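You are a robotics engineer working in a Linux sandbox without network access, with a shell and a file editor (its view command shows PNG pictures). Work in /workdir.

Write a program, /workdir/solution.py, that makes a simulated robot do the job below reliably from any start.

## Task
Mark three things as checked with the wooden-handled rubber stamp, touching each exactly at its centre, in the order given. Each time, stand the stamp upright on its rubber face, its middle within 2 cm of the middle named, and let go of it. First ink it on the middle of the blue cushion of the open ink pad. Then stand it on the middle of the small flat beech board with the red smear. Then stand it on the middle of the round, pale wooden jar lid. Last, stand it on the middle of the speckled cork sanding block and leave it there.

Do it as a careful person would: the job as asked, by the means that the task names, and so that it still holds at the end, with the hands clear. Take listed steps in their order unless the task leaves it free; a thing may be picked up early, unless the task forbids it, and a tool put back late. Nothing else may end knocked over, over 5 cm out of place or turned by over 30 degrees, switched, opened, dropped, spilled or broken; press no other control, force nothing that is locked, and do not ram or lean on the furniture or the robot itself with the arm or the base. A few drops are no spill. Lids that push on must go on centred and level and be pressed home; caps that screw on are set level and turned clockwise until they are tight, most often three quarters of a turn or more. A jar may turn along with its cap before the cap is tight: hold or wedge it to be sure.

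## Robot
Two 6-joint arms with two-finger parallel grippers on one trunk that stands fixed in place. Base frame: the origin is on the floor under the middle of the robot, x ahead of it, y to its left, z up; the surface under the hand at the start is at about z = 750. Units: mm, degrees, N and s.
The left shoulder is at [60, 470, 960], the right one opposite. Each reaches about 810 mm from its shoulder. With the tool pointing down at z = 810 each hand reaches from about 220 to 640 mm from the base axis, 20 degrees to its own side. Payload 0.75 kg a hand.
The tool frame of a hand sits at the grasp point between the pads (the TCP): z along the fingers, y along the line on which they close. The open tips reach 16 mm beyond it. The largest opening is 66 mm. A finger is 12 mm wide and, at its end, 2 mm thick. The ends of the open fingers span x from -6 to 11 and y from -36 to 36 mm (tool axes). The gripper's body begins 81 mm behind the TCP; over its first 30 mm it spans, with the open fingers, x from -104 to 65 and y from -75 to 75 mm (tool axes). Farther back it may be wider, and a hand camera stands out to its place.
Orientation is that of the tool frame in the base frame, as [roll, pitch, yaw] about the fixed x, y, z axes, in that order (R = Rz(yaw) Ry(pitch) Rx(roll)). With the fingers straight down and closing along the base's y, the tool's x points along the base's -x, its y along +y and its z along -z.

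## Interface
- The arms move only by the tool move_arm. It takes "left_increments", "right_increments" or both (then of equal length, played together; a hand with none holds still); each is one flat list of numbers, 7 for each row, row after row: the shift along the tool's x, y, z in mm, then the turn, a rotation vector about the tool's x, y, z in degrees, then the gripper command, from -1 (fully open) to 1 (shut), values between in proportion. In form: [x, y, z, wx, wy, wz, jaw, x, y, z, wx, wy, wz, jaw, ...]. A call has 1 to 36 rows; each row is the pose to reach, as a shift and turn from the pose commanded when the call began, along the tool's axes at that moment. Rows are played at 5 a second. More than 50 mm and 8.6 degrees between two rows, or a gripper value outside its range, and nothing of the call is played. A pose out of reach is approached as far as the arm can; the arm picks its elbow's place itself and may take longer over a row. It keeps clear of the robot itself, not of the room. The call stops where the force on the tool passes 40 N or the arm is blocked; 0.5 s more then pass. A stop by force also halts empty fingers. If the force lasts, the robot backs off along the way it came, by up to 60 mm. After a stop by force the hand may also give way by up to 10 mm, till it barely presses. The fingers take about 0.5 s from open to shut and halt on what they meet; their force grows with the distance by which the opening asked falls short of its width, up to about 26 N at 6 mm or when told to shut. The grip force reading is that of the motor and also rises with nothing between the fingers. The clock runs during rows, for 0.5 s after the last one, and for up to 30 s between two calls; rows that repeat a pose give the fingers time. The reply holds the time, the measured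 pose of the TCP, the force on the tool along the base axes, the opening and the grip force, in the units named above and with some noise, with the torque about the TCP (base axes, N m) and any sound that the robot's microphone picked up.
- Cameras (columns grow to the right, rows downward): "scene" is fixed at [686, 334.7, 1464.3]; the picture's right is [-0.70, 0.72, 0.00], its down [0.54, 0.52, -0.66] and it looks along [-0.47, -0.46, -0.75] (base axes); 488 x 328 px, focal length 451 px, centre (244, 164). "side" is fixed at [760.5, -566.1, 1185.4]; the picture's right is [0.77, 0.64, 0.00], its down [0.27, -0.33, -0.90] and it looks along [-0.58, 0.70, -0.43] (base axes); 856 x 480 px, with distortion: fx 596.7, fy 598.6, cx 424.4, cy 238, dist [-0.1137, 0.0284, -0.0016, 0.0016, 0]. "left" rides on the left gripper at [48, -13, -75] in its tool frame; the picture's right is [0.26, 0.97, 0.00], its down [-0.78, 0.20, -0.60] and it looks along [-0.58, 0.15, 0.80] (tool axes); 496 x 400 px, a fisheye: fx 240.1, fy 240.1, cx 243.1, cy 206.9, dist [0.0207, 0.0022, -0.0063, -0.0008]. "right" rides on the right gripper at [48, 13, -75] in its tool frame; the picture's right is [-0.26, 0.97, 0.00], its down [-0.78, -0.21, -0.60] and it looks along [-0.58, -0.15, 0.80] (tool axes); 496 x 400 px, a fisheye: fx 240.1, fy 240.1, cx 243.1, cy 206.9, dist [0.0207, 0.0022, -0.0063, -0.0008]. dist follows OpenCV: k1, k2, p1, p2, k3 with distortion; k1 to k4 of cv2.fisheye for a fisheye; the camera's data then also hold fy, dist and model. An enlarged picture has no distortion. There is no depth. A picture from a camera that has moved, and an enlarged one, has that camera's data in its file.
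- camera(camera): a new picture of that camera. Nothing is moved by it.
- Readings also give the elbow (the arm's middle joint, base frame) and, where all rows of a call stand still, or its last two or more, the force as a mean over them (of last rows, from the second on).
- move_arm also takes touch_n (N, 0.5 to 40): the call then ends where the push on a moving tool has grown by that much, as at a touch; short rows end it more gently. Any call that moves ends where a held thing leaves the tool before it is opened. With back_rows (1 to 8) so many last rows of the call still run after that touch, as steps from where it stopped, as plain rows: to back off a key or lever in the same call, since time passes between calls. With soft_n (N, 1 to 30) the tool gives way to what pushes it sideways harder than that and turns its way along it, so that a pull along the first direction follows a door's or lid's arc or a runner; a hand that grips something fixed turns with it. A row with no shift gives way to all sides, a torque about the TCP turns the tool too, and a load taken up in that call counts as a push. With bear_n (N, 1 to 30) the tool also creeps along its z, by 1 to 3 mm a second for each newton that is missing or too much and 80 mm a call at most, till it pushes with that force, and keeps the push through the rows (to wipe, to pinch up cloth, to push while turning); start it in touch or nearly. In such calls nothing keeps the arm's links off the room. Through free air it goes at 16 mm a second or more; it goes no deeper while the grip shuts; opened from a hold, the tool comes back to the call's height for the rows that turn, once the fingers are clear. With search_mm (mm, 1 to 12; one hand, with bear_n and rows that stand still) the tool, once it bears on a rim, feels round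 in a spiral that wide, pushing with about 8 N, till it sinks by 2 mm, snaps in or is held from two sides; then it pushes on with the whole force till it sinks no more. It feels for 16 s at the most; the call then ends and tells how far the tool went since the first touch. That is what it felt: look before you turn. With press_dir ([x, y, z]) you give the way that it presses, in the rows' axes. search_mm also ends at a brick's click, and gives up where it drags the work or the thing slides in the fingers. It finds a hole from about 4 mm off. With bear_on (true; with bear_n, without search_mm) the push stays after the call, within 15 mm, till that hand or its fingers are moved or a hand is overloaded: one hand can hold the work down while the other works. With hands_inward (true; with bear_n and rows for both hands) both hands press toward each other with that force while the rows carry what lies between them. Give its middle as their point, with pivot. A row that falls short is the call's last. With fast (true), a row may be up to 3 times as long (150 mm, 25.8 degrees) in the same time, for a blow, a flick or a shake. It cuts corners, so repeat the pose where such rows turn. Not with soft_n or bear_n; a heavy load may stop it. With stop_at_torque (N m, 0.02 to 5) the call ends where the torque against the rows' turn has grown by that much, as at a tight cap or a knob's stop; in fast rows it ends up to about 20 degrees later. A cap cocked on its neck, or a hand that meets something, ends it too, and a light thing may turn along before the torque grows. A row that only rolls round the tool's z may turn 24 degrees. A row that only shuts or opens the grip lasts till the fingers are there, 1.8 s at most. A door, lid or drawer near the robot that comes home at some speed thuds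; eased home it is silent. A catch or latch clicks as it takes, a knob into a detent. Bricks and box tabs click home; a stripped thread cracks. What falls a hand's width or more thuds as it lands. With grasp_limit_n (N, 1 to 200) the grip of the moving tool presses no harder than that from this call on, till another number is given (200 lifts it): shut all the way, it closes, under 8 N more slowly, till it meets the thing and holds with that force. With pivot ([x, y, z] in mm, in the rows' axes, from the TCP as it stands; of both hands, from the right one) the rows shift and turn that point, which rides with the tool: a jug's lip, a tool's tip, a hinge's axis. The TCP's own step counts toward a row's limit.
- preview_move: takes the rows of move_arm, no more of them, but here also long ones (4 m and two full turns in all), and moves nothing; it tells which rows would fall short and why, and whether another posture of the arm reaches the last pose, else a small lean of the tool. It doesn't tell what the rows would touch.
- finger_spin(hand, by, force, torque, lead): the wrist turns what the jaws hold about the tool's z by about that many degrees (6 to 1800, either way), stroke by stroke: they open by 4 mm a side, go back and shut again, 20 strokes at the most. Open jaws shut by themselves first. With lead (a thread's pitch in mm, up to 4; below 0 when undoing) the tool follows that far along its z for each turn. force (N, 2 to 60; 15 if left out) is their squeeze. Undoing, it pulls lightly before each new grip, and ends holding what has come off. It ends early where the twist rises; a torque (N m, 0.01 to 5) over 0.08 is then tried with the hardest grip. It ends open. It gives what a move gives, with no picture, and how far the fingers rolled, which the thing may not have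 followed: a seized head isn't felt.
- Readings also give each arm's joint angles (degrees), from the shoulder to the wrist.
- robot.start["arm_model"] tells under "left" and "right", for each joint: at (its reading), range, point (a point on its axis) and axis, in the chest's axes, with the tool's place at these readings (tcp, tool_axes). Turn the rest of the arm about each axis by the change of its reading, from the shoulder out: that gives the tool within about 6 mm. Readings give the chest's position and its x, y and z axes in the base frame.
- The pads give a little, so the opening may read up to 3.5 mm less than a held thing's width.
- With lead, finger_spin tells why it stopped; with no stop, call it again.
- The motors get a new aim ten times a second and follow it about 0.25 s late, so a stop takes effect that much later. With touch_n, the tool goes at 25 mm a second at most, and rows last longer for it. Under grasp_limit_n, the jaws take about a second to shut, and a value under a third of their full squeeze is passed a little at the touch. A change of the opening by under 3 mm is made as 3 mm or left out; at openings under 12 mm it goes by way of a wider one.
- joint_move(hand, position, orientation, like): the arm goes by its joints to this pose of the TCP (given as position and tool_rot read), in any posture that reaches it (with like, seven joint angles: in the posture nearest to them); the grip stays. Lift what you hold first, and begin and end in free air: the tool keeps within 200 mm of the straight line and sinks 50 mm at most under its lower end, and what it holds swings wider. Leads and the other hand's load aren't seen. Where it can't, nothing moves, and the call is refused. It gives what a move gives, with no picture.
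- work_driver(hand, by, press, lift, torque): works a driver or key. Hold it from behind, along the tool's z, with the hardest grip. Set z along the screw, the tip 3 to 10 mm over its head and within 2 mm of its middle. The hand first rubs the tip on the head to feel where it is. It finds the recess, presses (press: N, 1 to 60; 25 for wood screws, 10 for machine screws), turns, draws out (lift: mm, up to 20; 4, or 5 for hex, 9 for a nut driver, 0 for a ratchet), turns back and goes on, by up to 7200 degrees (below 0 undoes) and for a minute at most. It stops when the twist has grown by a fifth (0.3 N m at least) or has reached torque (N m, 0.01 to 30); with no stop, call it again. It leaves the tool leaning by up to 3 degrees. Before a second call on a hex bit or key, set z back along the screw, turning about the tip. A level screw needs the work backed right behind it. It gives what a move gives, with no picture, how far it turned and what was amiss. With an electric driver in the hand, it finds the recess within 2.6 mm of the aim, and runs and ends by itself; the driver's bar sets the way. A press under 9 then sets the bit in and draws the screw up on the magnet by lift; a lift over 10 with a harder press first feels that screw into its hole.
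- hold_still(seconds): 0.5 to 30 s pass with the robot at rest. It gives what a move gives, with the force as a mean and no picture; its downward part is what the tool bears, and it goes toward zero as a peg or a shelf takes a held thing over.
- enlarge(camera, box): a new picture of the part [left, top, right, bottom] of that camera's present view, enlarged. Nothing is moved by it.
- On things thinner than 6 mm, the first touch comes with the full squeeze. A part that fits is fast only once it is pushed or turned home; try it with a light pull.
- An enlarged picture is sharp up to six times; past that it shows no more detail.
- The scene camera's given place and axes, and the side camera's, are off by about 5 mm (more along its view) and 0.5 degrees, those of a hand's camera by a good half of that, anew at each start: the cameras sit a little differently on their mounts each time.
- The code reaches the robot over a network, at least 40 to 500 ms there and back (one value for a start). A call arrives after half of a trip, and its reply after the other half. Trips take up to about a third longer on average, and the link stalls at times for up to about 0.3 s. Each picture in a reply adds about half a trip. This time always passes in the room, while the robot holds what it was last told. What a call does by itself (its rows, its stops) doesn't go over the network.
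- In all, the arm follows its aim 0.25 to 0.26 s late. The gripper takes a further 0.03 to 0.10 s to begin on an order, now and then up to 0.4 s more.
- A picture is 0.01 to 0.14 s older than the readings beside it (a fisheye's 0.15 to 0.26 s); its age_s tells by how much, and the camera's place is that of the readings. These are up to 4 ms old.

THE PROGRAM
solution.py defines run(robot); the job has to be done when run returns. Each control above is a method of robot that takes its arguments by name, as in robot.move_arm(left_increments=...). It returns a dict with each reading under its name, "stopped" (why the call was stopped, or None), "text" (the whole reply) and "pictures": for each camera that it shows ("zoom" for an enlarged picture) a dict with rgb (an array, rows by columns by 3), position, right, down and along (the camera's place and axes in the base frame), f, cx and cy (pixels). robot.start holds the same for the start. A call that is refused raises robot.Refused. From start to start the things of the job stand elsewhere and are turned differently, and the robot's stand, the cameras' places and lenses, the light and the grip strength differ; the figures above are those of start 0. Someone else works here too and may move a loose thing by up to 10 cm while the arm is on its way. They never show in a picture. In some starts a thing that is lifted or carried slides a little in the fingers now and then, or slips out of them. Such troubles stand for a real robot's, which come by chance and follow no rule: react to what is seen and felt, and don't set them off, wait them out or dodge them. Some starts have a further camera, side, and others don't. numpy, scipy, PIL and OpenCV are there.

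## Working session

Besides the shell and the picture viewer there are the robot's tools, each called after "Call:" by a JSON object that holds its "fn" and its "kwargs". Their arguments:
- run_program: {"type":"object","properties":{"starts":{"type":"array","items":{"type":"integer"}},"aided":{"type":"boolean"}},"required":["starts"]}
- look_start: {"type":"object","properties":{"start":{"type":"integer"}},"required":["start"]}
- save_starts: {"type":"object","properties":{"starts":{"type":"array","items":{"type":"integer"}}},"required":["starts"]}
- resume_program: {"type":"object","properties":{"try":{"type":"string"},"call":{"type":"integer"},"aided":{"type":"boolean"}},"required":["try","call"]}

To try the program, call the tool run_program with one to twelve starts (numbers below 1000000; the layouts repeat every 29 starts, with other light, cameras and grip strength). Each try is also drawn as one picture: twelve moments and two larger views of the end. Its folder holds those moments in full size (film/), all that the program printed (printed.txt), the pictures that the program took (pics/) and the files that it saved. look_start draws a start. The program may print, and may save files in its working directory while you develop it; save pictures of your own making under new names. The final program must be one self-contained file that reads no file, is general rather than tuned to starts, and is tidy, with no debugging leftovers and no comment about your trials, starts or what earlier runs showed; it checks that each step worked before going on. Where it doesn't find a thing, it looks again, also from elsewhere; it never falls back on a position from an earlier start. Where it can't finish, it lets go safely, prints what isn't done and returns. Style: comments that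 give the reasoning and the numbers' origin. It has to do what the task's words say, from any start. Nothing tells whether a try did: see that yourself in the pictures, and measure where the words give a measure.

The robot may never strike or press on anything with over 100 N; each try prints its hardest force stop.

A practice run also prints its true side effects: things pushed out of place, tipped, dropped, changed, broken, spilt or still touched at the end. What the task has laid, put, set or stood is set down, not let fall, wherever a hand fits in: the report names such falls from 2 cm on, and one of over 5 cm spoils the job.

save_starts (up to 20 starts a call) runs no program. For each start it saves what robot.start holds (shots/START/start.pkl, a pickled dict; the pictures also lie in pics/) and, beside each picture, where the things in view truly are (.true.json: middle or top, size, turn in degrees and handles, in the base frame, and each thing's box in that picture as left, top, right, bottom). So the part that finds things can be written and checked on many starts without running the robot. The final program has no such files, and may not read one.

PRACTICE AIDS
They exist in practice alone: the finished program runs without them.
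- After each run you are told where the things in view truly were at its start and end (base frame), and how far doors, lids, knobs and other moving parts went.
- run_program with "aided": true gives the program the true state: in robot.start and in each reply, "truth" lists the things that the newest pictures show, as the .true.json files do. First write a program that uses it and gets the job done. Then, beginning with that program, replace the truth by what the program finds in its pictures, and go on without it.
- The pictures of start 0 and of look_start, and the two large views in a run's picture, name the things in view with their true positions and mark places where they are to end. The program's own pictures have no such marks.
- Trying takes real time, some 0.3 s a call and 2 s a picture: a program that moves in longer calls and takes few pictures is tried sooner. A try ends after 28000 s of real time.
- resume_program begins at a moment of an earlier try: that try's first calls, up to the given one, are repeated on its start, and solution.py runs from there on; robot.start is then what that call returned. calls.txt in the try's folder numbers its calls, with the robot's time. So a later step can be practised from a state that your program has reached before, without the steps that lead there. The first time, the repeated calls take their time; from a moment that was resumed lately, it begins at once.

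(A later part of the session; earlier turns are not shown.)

```bash
cd /workdir && sed -n 1,420p solution.py
```

```text
"""Stand the rubber stamp on the ink cushion, the beech board, the jar lid and the cork block, in that order.

The cameras give no depth, and a hand truly lies some millimetres and 2 to 6 degrees from where it is read: too much
to hit a middle within 2 cm by the readings alone. So each thing is a small solid model whose outline is fitted to a
picture, together with the error of that camera's pose. Fingers, stamp and target are compared within one picture,
where most of that error cancels, and the hand is moved by the difference.

For each target in turn: find the things, take the stamp by its knob, carry it low, line it up, feel it down, let go,
back off and measure where it stands. A step that fails raises Setback, and that target is tried again from what is
then seen and felt. Units are mm and degrees, in the robot's base frame unless said otherwise.
"""
import cv2
import numpy as np
from scipy.spatial.transform import Rotation as Rot

UP = np.array([0.0, 0.0, 1.0])
LEVEL = np.eye(3)
OPEN, NARROW, SHUT = -1.0, -0.45, 1.0  # gripper commands for 66, 48 and 0 mm
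TABLE = 750.0  # the work surface, as given
# Corners of the area that is searched: the hands' reach (220 to 640 mm ahead) with half a thing's length round it.
BENCH = np.array([[190.0, -390.0], [690.0, 390.0]])
TRUNK_FRONT, TRUNK_TOP = 165.0, 830.0  # x and z of the upper front edge of the robot's cross beam
TOLERANCE = 15.0  # the 20 mm that the task allows, less 5 mm for the error of measuring it


class Setback(Exception):
    """A step didn't work; the message says which."""


# ---------------------------------------------------------------------------------------------------------- geometry

def unit(v):
    return v / np.maximum(np.linalg.norm(v, axis=-1, keepdims=True), 1e-9)


def ramp(value, zero, one):
    """A soft threshold: 0 at `zero` and beyond, 1 at `one` and beyond."""
    return np.clip((value - zero) / (one - zero), 0.0, 1.0)


def wrap(angle, period):
    return (angle + period / 2) % period - period / 2


def turn(vector):
    """The rotation matrix of a rotation vector in degrees."""
    return Rot.from_rotvec(vector, degrees=True).as_matrix()


def lattice(*ticks):
    """Every combination of the given values, one to a row."""
    return np.stack(np.meshgrid(*ticks, indexing="ij"), axis=-1).reshape(-1, len(ticks))


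def slab(length, width, low, high):
    """A box, as its lower and upper ring of corners."""
    corners = np.array([[1, 1], [-1, 1], [-1, -1], [1, -1]]) * [length / 2, width / 2]
    return np.array([[[x, y, z] for x, y in corners] for z in (low, high)])


def lathe(profile, sides):
    """A round body, as one ring of points for each (height, radius)."""
    angles = np.arange(sides) * 2 * np.pi / sides
    return np.array([[[r * np.cos(a), r * np.sin(a), z] for a in angles] for z, r in profile])


# -------------------------------------------------------------------------------------------------------- the things

class Shape:
    """A solid model in its own frame: x along its length, z up, the origin at the point that matters for the job.

    parts: stacks of rings. height: of the origin over what the thing stands on. face: points at which its surface is
    inspected. yaw_step: how finely its turn is searched. balls: (height, radius) of spheres that stand in for a
    handle where that hides other edges. labelled: a long side of the first part may be white instead of wooden.
    """

    def __init__(self, name, parts, height, face, yaw_step=10, colour="wood", balls=(), labelled=False):
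        self.name, self.parts, self.height, self.face = name, parts, height, face
        self.yaw_step, self.colour, self.balls = yaw_step, colour, balls
        pieces = []
        for rings in parts:
            around, rise = np.roll(rings, -1, axis=1) - rings, rings[1:] - rings[:-1]
            sides = unit(np.cross(around[:-1], rise))
            if labelled and rings is parts[0]:
                # Either long side may be the white one. Counting both as part of the underside puts the outline
                # on their upper edges, which show in both cases.
                sides[0, ::2] = unit(0.05 * sides[0, ::2] - UP)
            cap = np.broadcast_to(UP, sides[:1].shape)
            faces = np.concatenate([-cap if rings is parts[0] else sides[:1], sides, cap])
            level_edges = rings, around, faces[:-1], faces[1:]
            rising_edges = rings[:-1], rise, np.roll(sides, 1, axis=1), sides
            for edges in level_edges, rising_edges:
                # Each edge is cut into pieces of up to 7 mm: middle, run, and the normals of the faces that meet there.
                for begin, run, one, other in zip(*(e.reshape(-1, 3) for e in edges)):
                    count = int(np.ceil(np.linalg.norm(run) / 7))
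                    pieces += [(begin + run * (i + 0.5) / count, run / count, one, other) for i in range(count)]
        self.edges = np.array(pieces).transpose(1, 0, 2)

    def outline(self, eye):
        """The pieces of outline seen from this point: their middles, outward normals and apparent lengths."""
        points, runs, one, other = self.edges
        sight = unit(points - eye)
        facing = np.sort([(sight * one).sum(1), (sight * other).sum(1)], axis=0)
        rim = facing[0] * facing[1] < 0  # one face is turned to the eye and the other away
        if self.balls:
            # The stamp's outline is short, so the square edges round the top of its base are used as well.
            square, on_top = np.abs((one * other).sum(1)) < 0.3, np.maximum(one[:, 2], other[:, 2]) > 0.99
            rim |= (facing[1] < -0.15) & square & on_top
        points, across = points[rim], np.cross(sight[rim], runs[rim])
        normals = unit(across) * np.sign((across * (one + other)[rim]).sum(1))[:, None]
        lengths = np.linalg.norm(across, axis=1)
        # Pieces seen end on are left out, and so are those whose surroundings lie behind the handle.
        keep, beside = lengths > 0.7, points + 1.5 * normals - eye
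        for z, radius in self.balls:
            depth = unit(beside) @ (z * UP - eye)
            keep &= (((z * UP - eye) ** 2).sum() - depth ** 2 > radius ** 2) | (depth > np.linalg.norm(beside, axis=1))
        return points[keep], normals[keep], lengths[keep]


# All sizes are the things' own, less a millimetre or two where their edges are rounded. The stamp is 78 mm high, with
# a pear-shaped handle on a wooden base over 3.5 mm of rubber. Its origin is the middle of the knob, where it is held.
KNOB, KNOB_RADIUS = 61.0, 15.5
HANDLE = [(z - KNOB, r) for z, r in ((26, 7), (34, 7), (44, 10), (53, 14), (60, 15.5), (67, 14), (73, 9.5), (77, 3))]
STAMP = Shape("stamp", [slab(61, 28, 3.5 - KNOB, 17 - KNOB), lathe(HANDLE, 16)], KNOB,
              np.r_[lattice([-6, 0, 6], [-6, 0, 6], [-8, 2]), lattice([-22, -15, 15, 22], [-5, 0, 5], [18 - KNOB])],
              yaw_step=15, balls=[(-39, 7)] + HANDLE[:5], labelled=True)
# The knob alone: as it shows between the fingers, and as a plain ball, which looks the same however the stamp lies.
BULB = Shape("knob", [lathe(HANDLE[2:], 16)], KNOB, None)
BALL = Shape("knob", [KNOB_RADIUS * lathe([(np.sin(a), np.cos(a)) for a in np.radians(range(-75, 76, 25))], 16)], KNOB,
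             lattice([-6, 0, 6], [-6, 0, 6], [-4, 4]), yaw_step=180)
STAMP_LIKE = (STAMP, BALL)

# A target's origin is the middle of its top.
CUSHION = Shape("blue cushion", [slab(102, 64, -0.5, 0)], 14, lattice(range(-40, 41, 4), range(-24, 25, 4), [0]),
                colour="blue")
BOARD = Shape("beech board", [slab(109, 69, -12, 0)], 12, lattice(range(-44, 45, 2), range(-26, 27, 2), [0]))
LID = Shape("jar lid", [lathe([(-15, 50), (-2, 50), (0, 48)], 48)], 25,
            lathe([(0, r) for r in (20, 30, 40)], 48).reshape(-1, 3), yaw_step=180)
BLOCK = Shape("cork block", [slab(108, 60, -30, 0)], 30, lattice(range(-44, 45, 2), range(-22, 23, 2), [0]))
TARGETS = [CUSHION, BOARD, LID, BLOCK]
# How far the stamp's length may be turned from the target's. Crosswise it would ride on the ink pad's rim and only
# just fit on the block; board and lid take it any way round.
YAW_SLACK = {CUSHION: 10, BOARD: np.inf, LID: np.inf, BLOCK: 60}

# How freely a fit may change a pose (x, y, z, then turns about them): a standing thing is level and at a known
# height, which is what gives the depth; a held one is known from the grip; a dropped one may lie any way.
STANDING = (30, 30, 0.5, 0.3, 0.3, 20)
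GRIPPED = (1.5, 1.5, 1.5, 1, 1, 3)
TUMBLED = (30, 30, 8, 15, 15, 20)
# The ways a dropped stamp may lie: heading, tilt (108 degrees with its base on end) and roll about the handle.
ATTITUDES = Rot.from_euler("ZYZ", lattice(range(0, 360, 15), range(0, 109, 18), range(0, 180, 20)), True).as_matrix()
SHARE = 0.36  # of a target's outline, enough for a full score: from close above, fingers and stamp hide the rest


class Thing:
    """A shape at a pose. A fit also gives it a score (0 to 1), the share of its outline seen, and a spread in mm."""

    def __init__(self, shape, position, axes, slack=STANDING):
        self.shape, self.position, self.axes, self.slack = shape, np.array(position, float), axes, slack
        self.score = self.seen = self.spread = 0.0

    @property
    def yaw(self):
        return np.degrees(np.arctan2(self.axes[1, 0], self.axes[0, 0]))

    @property
    def foot(self):
        return self.place(-self.shape.height * UP)

    @property
    def fallen(self):
        """Tilted by over 37 degrees, more than the wrist can make up for."""
        return self.axes[2, 2] < 0.8

    def turned_from(self, other):
        return 0.0 if self.shape is LID else abs(wrap(self.yaw - other.yaw, 180))

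    def covers(self, point):
        return np.all(np.abs((point - self.position) @ self.axes)[:2] < self.shape.parts[0].max(axis=(0, 1))[:2])

    def place(self, points):
        return points @ self.axes.T + self.position

    def outline(self, view):
        points, normals, lengths = self.shape.outline((view.eye - self.position) @ self.axes)
        return self.place(points), normals @ self.axes.T, lengths


# ------------------------------------------------------------------------------------------------------------ seeing

class View:
    """A picture with its colour maps and its camera's pose; `arm` is the arm that carries the camera, if any."""

    def __init__(self, picture, arm=None):
        self.picture = picture
        self.given = np.array(picture["position"]), np.array([picture[k] for k in ("right", "down", "along")])
        self.pivot, self.read_axes = (arm.position, arm.axes) if arm else (self.given[0], LEVEL)
        # The stated errors of the pose: tilt about x and y in degrees, and height in mm. A sideways error can't be
        # told from a picture, and does no harm, as it shifts the fingers and the things alike.
        self.doubt = np.array([3.0, 3.0, 4.0] if arm else [0.5, 0.5, 5.0])
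        self.correct(np.zeros(3))
        self.map_colours()
        self.mask_fingers(arm)
        if arm:
            self.correct(arm.sag * UP)

    def map_colours(self):
        """Work out maps that are ratios of colours or of brightness, and so don't depend on the light's strength."""
        rgb = cv2.GaussianBlur(self.picture["rgb"].astype(np.float32), (0, 0), 0.8)
        high, low = rgb.max(axis=2), rgb.min(axis=2)
        grey = rgb[(high > 70) & (high < 250) & (low > 0.82 * high)]
        if len(grey) > 500:
            # The table is neutral, so its tint is the camera's cast. Burnt-out pixels have none.
            cast = np.median(grey / grey.mean(axis=1, keepdims=True), axis=0)
            rgb = np.where((low > 245)[..., None], rgb, rgb / cast)
        red, green, blue = cv2.split(rgb)
        # The constants in these three damp the noise of dark pixels.
        warm = (red - blue) / (red + blue + 20)  # table 0, wood and cork 0.15 to 0.45, ink well below 0
        self.yellow = (2 * green - red - blue) / (red + green + blue + 30)  # lid 0.05, beech 0, red smear below 0
        light = np.log(rgb.mean(axis=2) + 15)
        self.maps = {"wood": ramp(warm, 0.03, 0.33), "blue": ramp(-warm, 0.05, 0.45)}
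        # Each of these is scaled so that the step from one kind of wood to another is about 1.
        self.features = cv2.medianBlur(cv2.merge([light / 0.15, warm / 0.08, self.yellow / 0.025]), 5)
        self.fine = cv2.GaussianBlur(light, (0, 0), 0.7) - cv2.GaussianBlur(light, (0, 0), 2)  # grain and speckles
        self.rough = cv2.medianBlur(np.abs(self.fine), 5)  # smooth wood 0.004, cork 0.01 to 0.03
        # The stamp's own colour: warm, but less so than brass, and neither red nor as yellow as the lid.
        self.tan = (ramp(warm, 0.04, 0.15) * ramp(warm, 0.48, 0.4) * ramp(self.yellow, -0.06, -0.03)
                    * np.maximum(ramp(self.yellow, 0.05, 0.03), high > 245))

    def mask_fingers(self, arm):
        """Mark in `open` the pixels that show the room: inside a fisheye's image circle and not on a finger."""
        picture = self.picture
        self.open = np.ones(self.rough.shape, np.uint8)
        if picture.get("model") == "fisheye":
            rows, columns = np.indices(self.open.shape)
            self.open[np.hypot(columns - picture["cx"], rows - picture["cy"]) > picture["f"]] = 0
        if arm:
            sections = (16, (-6, 7), 3), (-40, (-20, 24), 27), (-70, (-25, 32), 45)  # tool z, span in x, thickness
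            for side in (-1, 1):
                rings = [lattice(xs, side * (arm.width / 2 + np.array([0, thick])), [z]) @ arm.axes.T + arm.position
                         for z, xs, thick in sections]
                for a, b in zip(rings, rings[1:]):
                    self.open &= 1 - self.cover(np.linspace(a, b, 8), 5)

    def correct(self, error):
        """Take the camera, and the hand with it, to be tilted and raised by this much from where it is read."""
        self.error = np.array(error, float)
        tilt = turn([error[0], error[1], 0])
        self.tcp, self.tool = self.pivot + error[2] * UP, tilt @ self.read_axes
        self.eye, self.axes = self.tcp + tilt @ (self.given[0] - self.pivot), self.given[1] @ tilt.T

    def pixel(self, point):
        """The size of a pixel at this point, in mm."""
        return np.linalg.norm(point - self.eye) / self.picture["f"]

    def project(self, points):
        """Points to pixels by OpenCV's lens models, whose polynomials are kept from folding back far off the axis."""
        p = self.picture
        x, y, z = np.moveaxis((points - self.eye) @ self.axes.T, -1, 0)
        if p.get("model") == "fisheye":
            radius = np.hypot(x, y) + 1e-9
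            angle = np.arctan2(radius, z)
            scale = angle * np.polyval([*p["dist"][::-1], 1], np.minimum(angle * angle, 2)) / radius
        else:
            scale = 1 / np.maximum(z, 0.01)
            if "dist" in p:
                scale = scale * np.polyval([p["dist"][1], p["dist"][0], 1], np.minimum((x * x + y * y) * scale ** 2, 1))
        return np.stack([p["cx"] + p["f"] * x * scale, p["cy"] + p.get("fy", p["f"]) * y * scale], axis=-1)

    def cover(self, points, margin):
        """A mask of what a convex body with these corners hides, with a margin in pixels."""
        mask = np.zeros_like(self.open)
        pixels = self.project(points.reshape(-1, 3))
        pixels = pixels[np.abs(pixels).max(axis=1) < 10000]
        if len(pixels):
            hull = cv2.convexHull(pixels.astype(np.int32))
            cv2.fillConvexPoly(mask, hull, 1)
            cv2.polylines(mask, [hull], True, 1, 2 * margin)
        return mask

    def clear_of(self, stamp):
        """The open pixels that this stamp, if one is given, doesn't hide."""
        mask = self.open.copy()
        if stamp:
            for part in STAMP.parts:
                mask &= 1 - self.cover(stamp.place(part), 4)
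        return mask


def sample(image, pixels):
    """The image's values at these pixels; 0 outside it."""
    if not pixels.size:
        return np.zeros(pixels.shape[:-1] + image.shape[2:], image.dtype)
    flat = np.ascontiguousarray(pixels.reshape(-1, pixels.shape[-2], 2), np.float32)
    how = cv2.INTER_NEAREST if image.dtype == np.uint8 else cv2.INTER_LINEAR
    return cv2.remap(image, flat, None, how).reshape(pixels.shape[:-1] + image.shape[2:])


def edge(view, shape, mask, points, steps):
    """Compare a step inside each point with a step outside: the edge's strength, its certainty, whether it's seen."""
    inner, outer = view.project(points - steps), view.project(points + steps)
    inside, outside = sample(view.maps[shape.colour], inner), sample(view.maps[shape.colour], outer)
    drop = np.maximum(inside - outside, 0)
    sure = ramp(drop / (inside + 0.2), 0.15, 0.5)
    if shape in STAMP_LIKE:
        # The stamp often stands on wood, where the colour doesn't drop. Any change across the outline then counts,
        # if it is well over the change along it: speckles and noise change as much both ways.
        middle, aside = (inner + outer) / 2, (outer - inner)[..., ::-1] * [0.5, -0.5]
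        across, along = (((sample(view.features, a) - sample(view.features, b)) ** 2).sum(axis=-1)
                         for a, b in ((inner, outer), (middle - aside, middle + aside)))
        line = ramp(inside, 0.15, 0.4) * across / (across + 6 * along + 0.06)
        drop, sure = np.maximum(drop, 0.5 * line * np.tanh(np.sqrt(across))), np.maximum(sure, line)
    return drop, sure, sample(mask, inner) * sample(mask, outer)


def plainness(view, stamp, mask, points):
    """For each of these points on the stamp: how smooth and tan the picture is there, and whether it's seen."""
    pixels = view.project(points)
    grain = 0.011 * max(1.0, view.pixel(stamp.position) / 0.8)  # from afar, its own edges make it look rougher
    return sample(view.tan, pixels) * ramp(sample(view.rough, pixels), 2 * grain, grain), sample(mask, pixels)


def grade(view, thing, mask, reach, shifts=np.zeros((1, 3))):
    """For each shift of the thing: how much of its visible outline lies within `reach` of an edge, and how much shows.

    Chance lines could add up to the small stamp's outline. So three quarters of that have to show, and its inside
    has to be smooth and tan.
    """
    points, normals, lengths = thing.outline(view)
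    _, sure, seen = edge(view, thing.shape, mask, points + shifts[:, None], reach * normals)
    weights = lengths / lengths.sum()
    share = seen @ weights
    score = (sure * seen) @ weights / np.maximum(share, 0.75 if thing.shape in STAMP_LIKE else SHARE)
    if thing.shape in STAMP_LIKE:
        plain, seen = plainness(view, thing, mask, thing.place(thing.shape.face) + shifts[:, None])
        plain = (plain * seen).sum(axis=1) / np.maximum(seen.sum(axis=1), len(thing.shape.face) / 2)
        score = score * ramp(plain, 0.0, 0.75)
    return score, share


def surface(view, thing, mask):
    """How well the top of a target looks as the task describes it, from 0 to 1."""
    if thing.shape in STAMP_LIKE:
        return 1.0
    points = thing.place(thing.shape.face)
    points = points[sample(mask, view.project(points)[None])[0] > 0]
    if len(points) < 0.08 * len(thing.shape.face):
        return 0.0
    pixels = view.project(points)[None]
    coloured = ramp(np.mean(sample(view.maps[thing.shape.colour], pixels) > 0.15), 0.6, 0.9)
    rough, yellow = np.median(sample(view.rough, pixels)), sample(view.yellow, pixels)
    if thing.shape is CUSHION:
        return coloured * ramp(rough, 0.03, 0.02)
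    if thing.shape is LID:
        return coloured * ramp(rough, 0.015, 0.01) * ramp(np.median(yellow), 0.0, 0.025)
    # Board and block are nearly the same size. Beech has a grain, so it changes about half as much along its length
    # as across, and the smear reddens a quarter of it. Cork is speckled alike both ways and has no smear.
    lengthwise = unit(view.project(points + thing.axes[:, 0]) - pixels)
    along, across = (np.median(np.abs(sample(view.fine, pixels + step) - sample(view.fine, pixels - step))) + 1e-6
                     for step in (lengthwise, lengthwise[..., ::-1] * [1, -1]))
    smear = np.mean(yellow < np.median(yellow) - 0.03)
    if thing.shape is BOARD:
        hidden = 1 - len(points) / len(BOARD.face)  # the smear may lie behind the stamp
        return coloured * ramp(along / across, 0.75, 0.55) * ramp(smear + 0.2 * hidden, 0.0, 0.06)
    return coloured * ramp(abs(np.log(along / across)), 0.7, 0.4) * ramp(rough, 0.005, 0.009) * ramp(smear, 0.1, 0.04)


def search(view, model, mask, radius):
    """Try the model at every place and turn within `radius` of where it is, at its height; give the four best."""
    shape = model.shape
    # The grid is as fine as the edge test is wide. Within a tile (up to 50 mm) the outline hardly changes its form,
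    # so it is worked out once and shifted.
    pitch, tile, reach = (3.0, 12, 2.5) if shape in STAMP_LIKE else (5.0, 10, 5.0)
    ticks = pitch * np.arange(-(radius // pitch), radius // pitch + 1)
    grid = (model.position + lattice(ticks, ticks, [0])).reshape(len(ticks), -1, 3)
    pixels = view.project(grid)
    likely = sample(cv2.blur(view.maps[shape.colour], (9, 9)), pixels) > 0.25  # the middle has the right colour
    likely |= sample(view.open - mask, pixels) > 0  # or is behind the stamp
    likely &= np.all((grid[..., :2] > BENCH[0]) & (grid[..., :2] < BENCH[1]), axis=-1)
    scores, yaws = np.zeros(likely.shape), np.zeros(likely.shape)
    for i, j in lattice(*[range(0, len(ticks), tile)] * 2):
        rows, columns = np.nonzero(likely[i:i + tile, j:j + tile])
        if len(rows):
            at = rows + i, columns + j
            middle = grid[at].mean(axis=0)
            for yaw in np.arange(0, 180 if model.axes[2, 2] > 0.99 else 360, shape.yaw_step):
                turned = Thing(shape, middle, turn(yaw * UP) @ model.axes)
                score, _ = grade(view, turned, mask, reach, grid[at] - middle)
                yaws[at] = np.where(score > scores[at], yaw, yaws[at])
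                scores[at] = np.maximum(score, scores[at])
    found = []
    while len(found) < 4 and scores.max() > 0.25:
        at = np.unravel_index(scores.argmax(), scores.shape)
        found.append(Thing(shape, grid[at], turn(yaws[at] * UP) @ model.axes, model.slack))
        scores[np.linalg.norm(grid - grid[at], axis=2) < 4 * pitch] = 0
    return found


def fit(view, things, masks, first_span=9.0):
    """Draw the things' outlines onto the picture's edges by least squares, correcting the camera's pose as well.

    The unknowns are the camera's error (3), how far blur swells all outlines (1, about half a pixel) and the change
    of each thing's pose (6). Each piece of outline looks for its edge within a span that shrinks from round to round.
    """
    first, prior = [(t.position, t.axes) for t in things], view.error
    doubt = np.concatenate([view.doubt, [0.5]] + [t.slack for t in things])
    state = np.zeros(len(doubt))
    for span in np.minimum([9, 7, 5, 4, 3, 2.5, 2, 2], first_span):
        normal, right = np.diag(doubt ** -2.0), -state / doubt ** 2
        offsets = np.linspace(-span, span, 25)
        for k, (thing, mask) in enumerate(zip(things, masks)):
            points, normals, lengths = thing.outline(view)
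            pixel = view.pixel(thing.position)
            reach = max(1.0, 1.5 * pixel)
            line = points[:, None] + (offsets + state[3] * pixel)[:, None] * normals[:, None]
            drop, sure, seen = edge(view, thing.shape, mask, line, reach * normals[:, None])
            # The edge is the middle of the strongest peak, near ones being favoured.
            pull = (drop * seen) ** 3 * np.exp(-0.5 * (offsets / span) ** 2)
            pull *= np.abs(offsets - offsets[pull.argmax(axis=1), None]) <= 1.5 * reach
            miss = pull @ offsets / (pull.sum(axis=1) + 1e-9)
```

```bash
cd /workdir && sed -n 420,830p solution.py
```

```text
            miss = pull @ offsets / (pull.sum(axis=1) + 1e-9)
            # A piece is good to 1 mm and a pixel; one whose edge lies far out probably belongs to something else.
            sigma = (1 + pixel) * (1 + (2 * miss / span) ** 2)
            weights = lengths / 7 * (sure * seen).max(axis=1) * seen[:, len(offsets) // 2] / sigma ** 2
            slopes = np.zeros((len(points), len(state)))
            slopes[:, :2] = -np.radians(np.cross(points - view.tcp, normals))[:, :2]
            slopes[:, 2], slopes[:, 3] = -normals[:, 2], pixel
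            slopes[:, 4 + 6 * k:10 + 6 * k] = np.c_[normals, np.radians(np.cross(points - thing.position, normals))]
            normal += slopes.T @ (weights[:, None] * slopes)
            right += slopes.T @ (weights * miss)
        state += np.linalg.solve(normal, right)
        view.correct(prior + state[:3])
        for thing, (position, axes), change in zip(things, first, state[4:].reshape(-1, 6)):
            thing.position, thing.axes = position + change[:3], turn(change[3:]) @ axes
    for k, (thing, mask) in enumerate(zip(things, masks)):
        (thing.score,), (thing.seen,) = grade(view, thing, mask, max(1.3, 2 * view.pixel(thing.position)))
        # How loosely the place is fixed in its worst direction: about 1 mm, but far more if only parallel edges show.
        thing.spread = np.linalg.eigvalsh(normal[4 + 6 * k:, 4 + 6 * k:][:2, :2])[0] ** -0.5


def matches(view, model, radius, stamp=None, expected=False):
    """Search and fit. Gives pairs of a thing and the camera error that goes with it; `stamp` hides part of the view."""
    mask, before, found = view.clear_of(stamp), view.error, []
    for thing in search(view, model, mask, radius):
        fit(view, [thing], [mask])
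        # A target that is still where it was needn't prove itself by its surface, which may be hidden or in shadow.
        unmoved = expected and np.linalg.norm(thing.position - model.position) < 25 and thing.turned_from(model) < 12
        thing.score *= max(surface(view, thing, mask), 0.8 * unmoved)
        found.append((thing, view.error))
        view.correct(before)
    return found


def accept(view, found, least):
    """The best of these matches, if it scores enough; the view then takes on its camera error."""
    thing, error = max(found, key=lambda match: match[0].score, default=(None, None))
    if thing is None or thing.score < least:
        return None
    view.correct(error)
    return thing


def locate(view, model, radius, stamp=None, expected=True):
    """The thing near this model, or None. Against wood, only about half of the stamp's outline stands out."""
    return accept(view, matches(view, model, radius, stamp, expected), 0.44 if model.shape is STAMP else 0.65)


def knobs(view, spot, radius):
    """Up to three things near this spot that look like the knob, at least 4 degrees apart in the picture."""
    found = [knob for height in (20, 45, 70)  # lying, propped up, standing
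             for knob, _ in matches(view, Thing(BALL, np.r_[spot[:2], TABLE + height], LEVEL), radius)]
    best = []
    for knob in sorted(found, key=lambda thing: -thing.score):
        ray = unit(knob.position - view.eye)
        if knob.score > 0.5 and all(ray @ unit(other.position - view.eye) < 0.997 for other in best):
            best.append(knob)
    return best[:3]


def locate_tumbled(view, spot, radius):
    """The stamp in any attitude, or None: it is swung round each knob, at every depth along the line of sight."""
    before, found = view.error, []
    heights = np.arange(KNOB_RADIUS, KNOB + BLOCK.height + 2, 7)
    for knob in knobs(view, spot, radius):
        ray = unit(knob.position - view.eye)
        shifts = np.outer((TABLE + heights - knob.position[2]) / ray[2], ray)
        tries = []
        for axes in ATTITUDES:
            scores, _ = grade(view, Thing(STAMP, knob.position, axes), view.open, 3.5, shifts)
            lowest = heights + min((STAMP.parts[0] @ axes[2]).min(), -KNOB_RADIUS)
            scores = scores * (-5 < lowest) * (lowest < BLOCK.height + 5)  # it rests on the table or on a target
            tries.append((scores.max(), Thing(STAMP, knob.position + shifts[scores.argmax()], axes, TUMBLED)))
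        for _, stamp in sorted(tries, key=lambda t: -t[0])[:6]:
            fit(view, [stamp], [view.open])
            found.append((stamp, view.error))
            view.correct(before)
    return accept(view, found, 0.72)  # among so many poses, a chance match can reach 0.7


def in_fingers(view, gripped):
    """The held stamp's place and axes in the tool's frame, or None, given how it sat when it was gripped.

    It may have slid, and on its round knob it can swing: so first the knob is found, then the tilt about it.
    """
    error = view.error
    knob = Thing(BULB, gripped.position, gripped.axes, (3, 3, 3, 0.1, 0.1, 0.1))
    fit(view, [knob], [np.ones_like(view.open)])
    place = (knob.position - view.tcp) @ view.tool
    view.correct(error)
    position, ahead = view.tcp + view.tool @ place, unit(np.cross(view.tool[:, 1], UP))
    mask = view.open | view.cover(Thing(BULB, position, gripped.axes).place(BULB.parts[0]), 6)
    top, tries = lattice(range(-27, 28, 6), range(-10, 11, 5), [17 - KNOB]), []
    for swing, tip in lattice(range(-33, 34, 3), range(-15, 16, 3)):
        stamp = Thing(STAMP, position, turn(swing * view.tool[:, 1] + tip * ahead) @ gripped.axes, GRIPPED)
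        points, normals, lengths = stamp.outline(view)
        _, sure, seen = edge(view, STAMP, mask, points[None], 2 * normals)
        plain, shown = plainness(view, stamp, mask, stamp.place(top)[None])
        # The gain is the length of outline that is borne out. The block's corner has much the same outline as the
        # base, so the 150 mm that show of that are forfeit as far as its top isn't plain wood.
        gain = ((sure - 0.4) * seen)[0] @ lengths - 150 * np.mean((1 - plain) * shown)
        # A tilt has to earn 8 mm and 0.7 mm a degree, so that edges beneath don't draw a straight stamp aside.
        tilt = np.hypot(swing, tip)
        tries.append((gain - 0.7 * tilt - 8 * (tilt > 0), stamp))
    stamp = max(tries, key=lambda t: t[0])[1]
    fit(view, [stamp], [mask], first_span=3)
    hold = (stamp.position - view.tcp) @ view.tool, view.tool.T @ stamp.axes
    view.correct(error)
    return hold if stamp.score > 0.5 else None


# ------------------------------------------------------------------------------------------------------------ moving

# The tool's attitude is two angles: the fingers lean out of straight down by `lean`, toward the compass direction
# `azimuth`. The line on which they close always stays level, so they meet the round knob at its widest.

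def tool_axes(azimuth, lean):
    return Rot.from_euler("ZY", [azimuth, -lean], degrees=True).as_matrix() @ np.diag([-1.0, 1.0, -1.0])


def pointing(azimuth, lean):
    azimuth, lean = np.broadcast_arrays(np.radians(azimuth), np.radians(lean))
    return np.stack([np.cos(azimuth) * np.sin(lean), np.sin(azimuth) * np.sin(lean), -np.cos(lean)], axis=-1)


def over(value, free, step):
    """A cost that is 0 up to `free`, 1 a `step` beyond, and grows as the square."""
    return (np.maximum(value - free, 0) / step) ** 2


TOO_AWKWARD = 25.0  # five such steps beyond one of the limits in Chain.awkwardness
UNWIND = 35.0  # the tilt that the wrist takes out of a fallen stamp, which hangs that far off plumb in a light grip
HANGING = 78.0  # the knob's height for that: the base's farthest corners are 70 mm from it


class Chain:
    """One arm's kinematics, from the model that the robot gives, and the choice of attitudes that suit it."""

    def __init__(self, start, side):
        model = start["arm_model"][side]
        origin, axes = np.array(start["chest position"]), np.array(start["chest axes"]).T
        self.used = [i for i, a in enumerate(model["axis"]) if np.linalg.norm(a) > 0.5]  # six of the seven listed
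        self.at = np.array(model["at"])[self.used]
        self.points = np.array(model["point"])[self.used] @ axes.T + origin
        self.axes = unit(np.array(model["axis"])[self.used] @ axes.T)
        self.tcp = axes @ np.array(model["tcp"]) + origin
        self.tool = Rot.from_matrix(axes @ np.array(model["tool_axes"]).T).as_matrix()
        self.shoulder, elbow, wrist = self.points[1], self.points[2], self.points[4]
        self.span = np.linalg.norm(elbow - self.shoulder) + np.linalg.norm(wrist - elbow)
        self.hand = np.linalg.norm(self.tcp - wrist)

    def forward(self, joints):
        """The tool's place, axes and Jacobian at these joint angles."""
        rotation, shift, points, axes = LEVEL, np.zeros(3), [], []
        for step, point, axis in zip(turn(self.axes * (joints - self.at)[:, None]), self.points, self.axes):
            points.append(rotation @ point + shift)
            axes.append(rotation @ axis)
            shift = shift + rotation @ (point - step @ point)
            rotation = rotation @ step
        tcp, axes = rotation @ self.tcp + shift, np.array(axes)
        return tcp, rotation @ self.tool, np.vstack([np.cross(axes, tcp - np.array(points)).T, axes.T])

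    def inverse(self, position, axes, guess):
        """The joint angles for this pose by Newton's method, in steps of 15 degrees at most; None if out of reach."""
        joints = np.array(guess, float)
        for _ in range(25):
            tcp, tool, jacobian = self.forward(joints)
            error = np.r_[position - tcp, Rot.from_matrix(axes @ tool.T).as_rotvec()]
            step = np.degrees(np.linalg.lstsq(jacobian, error, rcond=None)[0])
            joints += step / max(1.0, np.abs(step).max() / 15)
            if np.abs(step).max() < 0.005:
                return joints
        return None

    def bearing(self, position):
        x, y, _ = position - self.shoulder
        return np.degrees(np.arctan2(y, x))

    def awkwardness(self, position, azimuth, lean):
        """The cost of a pose, or of an array of them: near 0 where the arm is at ease."""
        x, y, z = np.moveaxis(position - self.hand * pointing(azimuth, lean) - self.shoulder, -1, 0)
        stretch = np.sqrt(x * x + y * y + z * z) / self.span
        slope = np.arctan2(z, np.hypot(x, y)) - np.arccos(np.minimum(stretch, 1))  # of the forearm
        # The gripper's body is 111 mm behind the TCP, and spans 65 mm backward and 75 mm to each side there.
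        heel = position - 111 * pointing(azimuth, lean) - 65 * pointing(azimuth, lean + 90)
        heel_x = heel[..., 0] - 75 * np.abs(np.sin(np.radians(azimuth)))
        into_trunk = np.minimum(TRUNK_FRONT - heel_x, TRUNK_TOP - heel[..., 2])
        swing, lean = np.radians(azimuth) - np.arctan2(y, x), np.radians(lean)
        under = np.sin(lean) * np.cos(swing) * np.sin(slope) + np.cos(lean) * np.cos(slope)
        aside = np.sin(lean) * np.sin(swing)
        bend = np.degrees(np.arcsin(np.minimum(np.hypot(under, aside), 1)))
        roll = np.degrees(np.abs(np.arctan2(aside, under)))
        return (over(stretch, 0.87, 0.04) + over(stretch, 0.96, 0.002)  # a straight arm has no reach left to correct
                + over(-stretch, -0.42, 0.03)  # nor has a folded one
                + over(-bend, -30, 5) + over(roll, 70, 15)  # near a straight wrist, its two roll joints whip round
                + (np.degrees(swing) / 90) ** 2 + over(np.abs(azimuth), 80, 10)  # keep the camera facing outward
                + over(into_trunk, -25, 3))

    def plan(self, source, goal, twist, slack, leans=None, firsts=None):
        """The best (cost, lean, first azimuth, last azimuth) to carry the knob, turning the stamp by about `twist`.

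        The lean has to stay the same all the way, or the stamp would tilt. A small one is better, as it keeps the
        gripper's body high and the view steep, but far places can only be reached by leaning.
        """
        swings = np.arange(-90, 91, 5.0)
        leans = np.arange(0, 61, 5.0) if leans is None else leans
        firsts = self.bearing(source) + swings if firsts is None else firsts
        lean, first, last = lattice(leans, firsts, self.bearing(goal) + swings).T
        way = [self.awkwardness(source + s * (goal - source) + 25 * UP, first + s * (last - first), lean)
               for s in np.linspace(0, 1, 5)]
        approach = self.awkwardness(source - 100 * pointing(first, lean), first, lean)
        cost = (np.max(way + [approach], axis=0) + 0.5 * (way[0] + way[-1]) + (lean / 22) ** 2
                + (wrap(last - first - twist, 180) / slack) ** 2)
        best = cost.argmin()
        return cost[best], lean[best], first[best], last[best]

    def plan_raising(self, stamp, leans=None, firsts=None):
        """Likewise for a fallen stamp: the fingers close square to its handle, so that it can swing between them."""
        leans = np.arange(-15, 36, 5.0) if leans is None else leans
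        lean, azimuth = lattice(leans, np.arange(-130, 131, 5.0) if firsts is None else firsts).T
        above = np.r_[stamp.position[:2], TABLE + HANGING]
        way = [self.awkwardness(above, azimuth, lean + more) for more in np.linspace(0, UNWIND, 3)]
        approach = self.awkwardness(stamp.position - 100 * pointing(azimuth, lean), azimuth, lean)
        heading = np.degrees(np.arctan2(stamp.axes[1, 2], stamp.axes[0, 2]))
        cost = np.max(way + [approach], axis=0) + (lean / 22) ** 2 + (wrap(azimuth - heading, 180) / 4) ** 2
        best = cost.argmin()
        return cost[best], lean[best], azimuth[best], azimuth[best]


class Arm:
    """One arm and its gripper.

    Friction and weight leave each joint up to a few degrees behind its command, by an amount that depends on the way
    it last turned. That lag is noted after each free move and added to the next, so that the tool goes where it is
    sent instead of a centimetre below.
    """

    def __init__(self, robot, side):
        self.robot, self.side = robot, side
        self.chain = Chain(robot.start, side)
        # It rests high up on its own side, out of the way of the other arm and of the fixed cameras.
        self.home = np.array([340.0, 380.0 * np.sign(self.chain.shoulder[1]), 1000.0])
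        self.read(robot.start)
        self.note_attitude()
        self.command, self.jaw = (self.position, self.axes), OPEN
        self.lag = np.zeros((2, 6))  # of each joint, after turning back and after turning forward
        self.lead = np.zeros(6)  # by which the present command runs ahead
        self.sag = 0.0  # true height less read height, as last seen
        self.midline = 0.0  # the tool y at which the camera shows the middle between the fingers

    def read(self, reply):
        self.position = np.array(reply[self.side + "_position"])
        self.axes = Rot.from_euler("xyz", reply[self.side + "_tool_rot"], degrees=True).as_matrix()
        self.width = reply[self.side + "_grip_width"]
        # The model is only good to 6 mm, so the angles used are those with which it gives just the pose that is read.
        angles = np.array(reply[self.side + "_joint angles"])[self.chain.used]
        joints = self.chain.inverse(self.position, self.axes, angles)
        self.joints = angles if joints is None else joints

    def note_attitude(self):
        self.azimuth = np.degrees(np.arctan2(-self.axes[0, 1], self.axes[1, 1]))
        self.lean = np.degrees(np.arctan2(self.axes[:, 2] @ pointing(self.azimuth, 90), -self.axes[2, 2]))

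    @property
    def holding(self):
        """The knob is 31 mm across and the pads give a little; empty fingers shut to 0."""
        return self.jaw == SHUT and 18 < self.width < 36

    def play(self, poses, **options):
        """Command these poses in turn, within the limits of 50 mm and 8.6 degrees a row and 36 rows a call."""
        path = [self.command]
        for position, axes in poses:
            begin, before = path[-1]
            spin = Rot.from_matrix(axes @ before.T).as_rotvec(degrees=True)
            count = int(max(np.linalg.norm(position - begin) / 45, np.linalg.norm(spin) / 8)) + 1
            path += [(begin + (position - begin) * k / count, turn(spin * k / count) @ before)
                     for k in range(1, count + 1)]
        for first in range(1, len(path), 36):
            (origin, frame), part = path[first - 1], path[first:first + 36]
            rows = [[*(position - origin) @ frame, *Rot.from_matrix(frame.T @ axes).as_rotvec(degrees=True), self.jaw]
                    for position, axes in part]
            reply = self.robot.move_arm(**{self.side + "_increments": np.ravel(rows).tolist()}, **options)
            self.read(reply)
            self.command = part[-1]
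            if reply["stopped"]:
                # The command is now the pose reached, with the arm's weight but no way of turning behind it.
                self.lead = self.lag.mean(axis=0)
                self.command = self.chain.forward(self.joints + self.lead)[:2]
                self.note_attitude()
                raise Setback(f"the {self.side} arm's move ended early ({reply['stopped']})")

    def move(self, position, azimuth=None, lean=None, step=20.0, learn=True):
        """Go in a straight line, by `step` mm and 5 degrees a row at most. Don't `learn` where the tool may touch."""
        begin = np.r_[self.position, self.azimuth, self.lean]
        end = np.r_[position, self.azimuth if azimuth is None else azimuth, self.lean if lean is None else lean]
        count = int(max(np.linalg.norm((end - begin)[:3]) / step, np.linalg.norm((end - begin)[3:]) / 5)) + 1
        joints = anchor = before = self.joints
        way, lead, poses = np.zeros(6), self.lead, []
        for pose in np.linspace(begin, end, count + 1)[1:]:
            last, joints = joints, self.chain.inverse(pose[:3], tool_axes(*pose[3:]), joints)
            if joints is None or np.abs(joints - last).max() > 30:  # such a jump in one row is the wrist flipping over
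                raise Setback(f"the {self.side} arm can't reach {np.round(pose[:3])}")
            moving = np.abs(joints - anchor) > 0.08  # about 1 mm at the arm's length
            way, anchor = np.where(moving, np.sign(joints - anchor), way), np.where(moving, joints, anchor)
            lead = np.where(way > 0, self.lag[1], np.where(way < 0, self.lag[0], lead))
            poses.append(self.chain.forward(joints + lead)[:2])
        self.azimuth, self.lean, self.lead = end[3], end[4], lead
        self.play(poses + poses[-1:])  # the arm follows a row late
        if learn:
            # A joint tells its lag if it has moved, or has stuck short. Over 4 degrees is an obstacle, not friction.
            telling = np.maximum(np.abs(self.joints - before), np.abs(self.joints - joints)) > 0.15
            for j in np.flatnonzero((way != 0) & telling):
                self.lag[int(way[j] > 0), j] = np.clip(joints[j] + lead[j] - self.joints[j], -4, 4)

    def settle(self, position, azimuth=None, lean=None, step=20.0, tolerance=2.0):
        """Move, and move again with the lag just noted until the reading agrees."""
        for _ in range(4):
            self.move(position, azimuth, lean, step)
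            if np.linalg.norm(self.position - position) < tolerance:
                break

    def grip(self, jaw, force=200):
        """Open or shut; a force of 200 means no limit. The fingers take 0.5 s, and longer under 8 N."""
        self.jaw = jaw
        self.play([self.command] * (3 if force > 8 else 10), grasp_limit_n=force)

    def rise(self, height):
        """Go up, and a little toward the shoulder so as not to run out of reach."""
        if self.position[2] < height - 10:
            way = UP - 0.3 * pointing(self.chain.bearing(self.position), 90)
            self.move(self.position + (height - self.position[2]) * way, step=25)

    def park(self):
        if np.linalg.norm(self.position - self.home) > 50:
            self.rise(940)  # 80 mm over the stamp on the highest target
            self.move(self.home, 0, 0, step=35)

    def look_at(self, spot):
        """Point the fingers at a spot from 220 mm, from where the camera takes in about half a metre of table."""
        azimuth, lean = lattice(self.chain.bearing(spot) + np.arange(-40, 41, 10.0), np.arange(0, 46, 5.0)).T
        places = spot - 220 * pointing(azimuth, lean)
        best = (self.chain.awkwardness(places, azimuth, lean) + (lean / 22) ** 2).argmin()
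        self.rise(920)
        self.move(places[best], azimuth[best], lean[best], step=35)

    def touch_down(self, gap):
        """Lower until the load stands on something, expected `gap` below. False if nothing is met 9 mm past that.

        The force reading is mostly friction. But the joints are soft, so a 3 mm step that the tool doesn't follow is
        a touch of a few newtons. A sticking joint can swallow one step, so above the expected height it takes two.
        """
        floor = self.position[2] - gap
        if gap > 9:
            self.move(self.position - (gap - 8) * UP, step=5, learn=False)
        stalls = 0
        for _ in range(20):
            height, (position, axes) = self.position[2], self.command
            self.play([(position - 3 * UP, axes)] * 2)
            stalls = stalls + 1 if height - self.position[2] < 0.7 else 0
            if stalls >= (1 if height < floor + 3 else 2):
                return True
            if self.position[2] < floor - 9:
                break
        return False


# ----------------------------------------------------------------------------------------------------------- the job

# Where to look for things, in order: a hand's camera over a spot (x, y), or a fixed one. The first two cover the
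# bench between them; the rest show it from other sides.
LOOKS = [("left", 390, 150), ("right", 390, -130), ("left", 380, 0), ("scene",), ("side",), ("right", 380, 20),
         ("left", 520, 60), ("right", 520, -100), ("left", 300, 150), ("right", 300, -150), ("left", 430, 280),
         ("right", 430, -280)]
# How far the TCP goes past the middle of the knob. Standing, the knob then sits deep between the pads; lying, it is
# only 15.5 mm over the table, and the finger tips reach 16 mm beyond the TCP.
DEPTH, DEPTH_FALLEN = 4.0, -3.0


class Job:
    """What is known of the things, and the steps that take the stamp from one target to the next."""

    def __init__(self, robot):
        self.robot = robot
        self.arms = {side: Arm(robot, side) for side in ("left", "right")}
        self.arm = self.arms["left"]  # the one at work
        self.fixed = [camera for camera in ("scene", "side") if camera in robot.start["pictures"]]
        self.known = {}  # each shape where it was last seen
        self.hold = None  # the stamp's place and axes in the tool's frame, while it is held
        self.grasp = None  # the same as it was when the fingers shut
        self.source = None  # the spot from which it was last picked up
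        self.lost = None  # where it went missing, if it may have fallen over since it was last stood on a target

    def use(self, arm):
        """Work with this arm and get the other out of the way; with None, both."""
        for other in self.arms.values():
            if other is not arm:
                other.park()
        self.arm = arm or self.arm

    # Finding things

    def view(self, camera):
        return View(self.robot.camera(camera=camera)["pictures"][camera], self.arms.get(camera))

    def close_up(self, camera, view, spot):
        """An enlarged picture round a spot, at 0.55 mm a pixel: fine enough for grain and speckles."""
        size = np.array(view.open.shape[::-1])
        half = np.minimum(0.55 / view.pixel(spot), 1) * size / 2
        middle = np.clip(view.project(spot), half, size - half)
        box = np.round(np.r_[middle - half, middle + half]).astype(int).tolist()
        return View(self.robot.enlarge(camera=camera, box=box)["pictures"]["zoom"], self.arms.get(camera))
```

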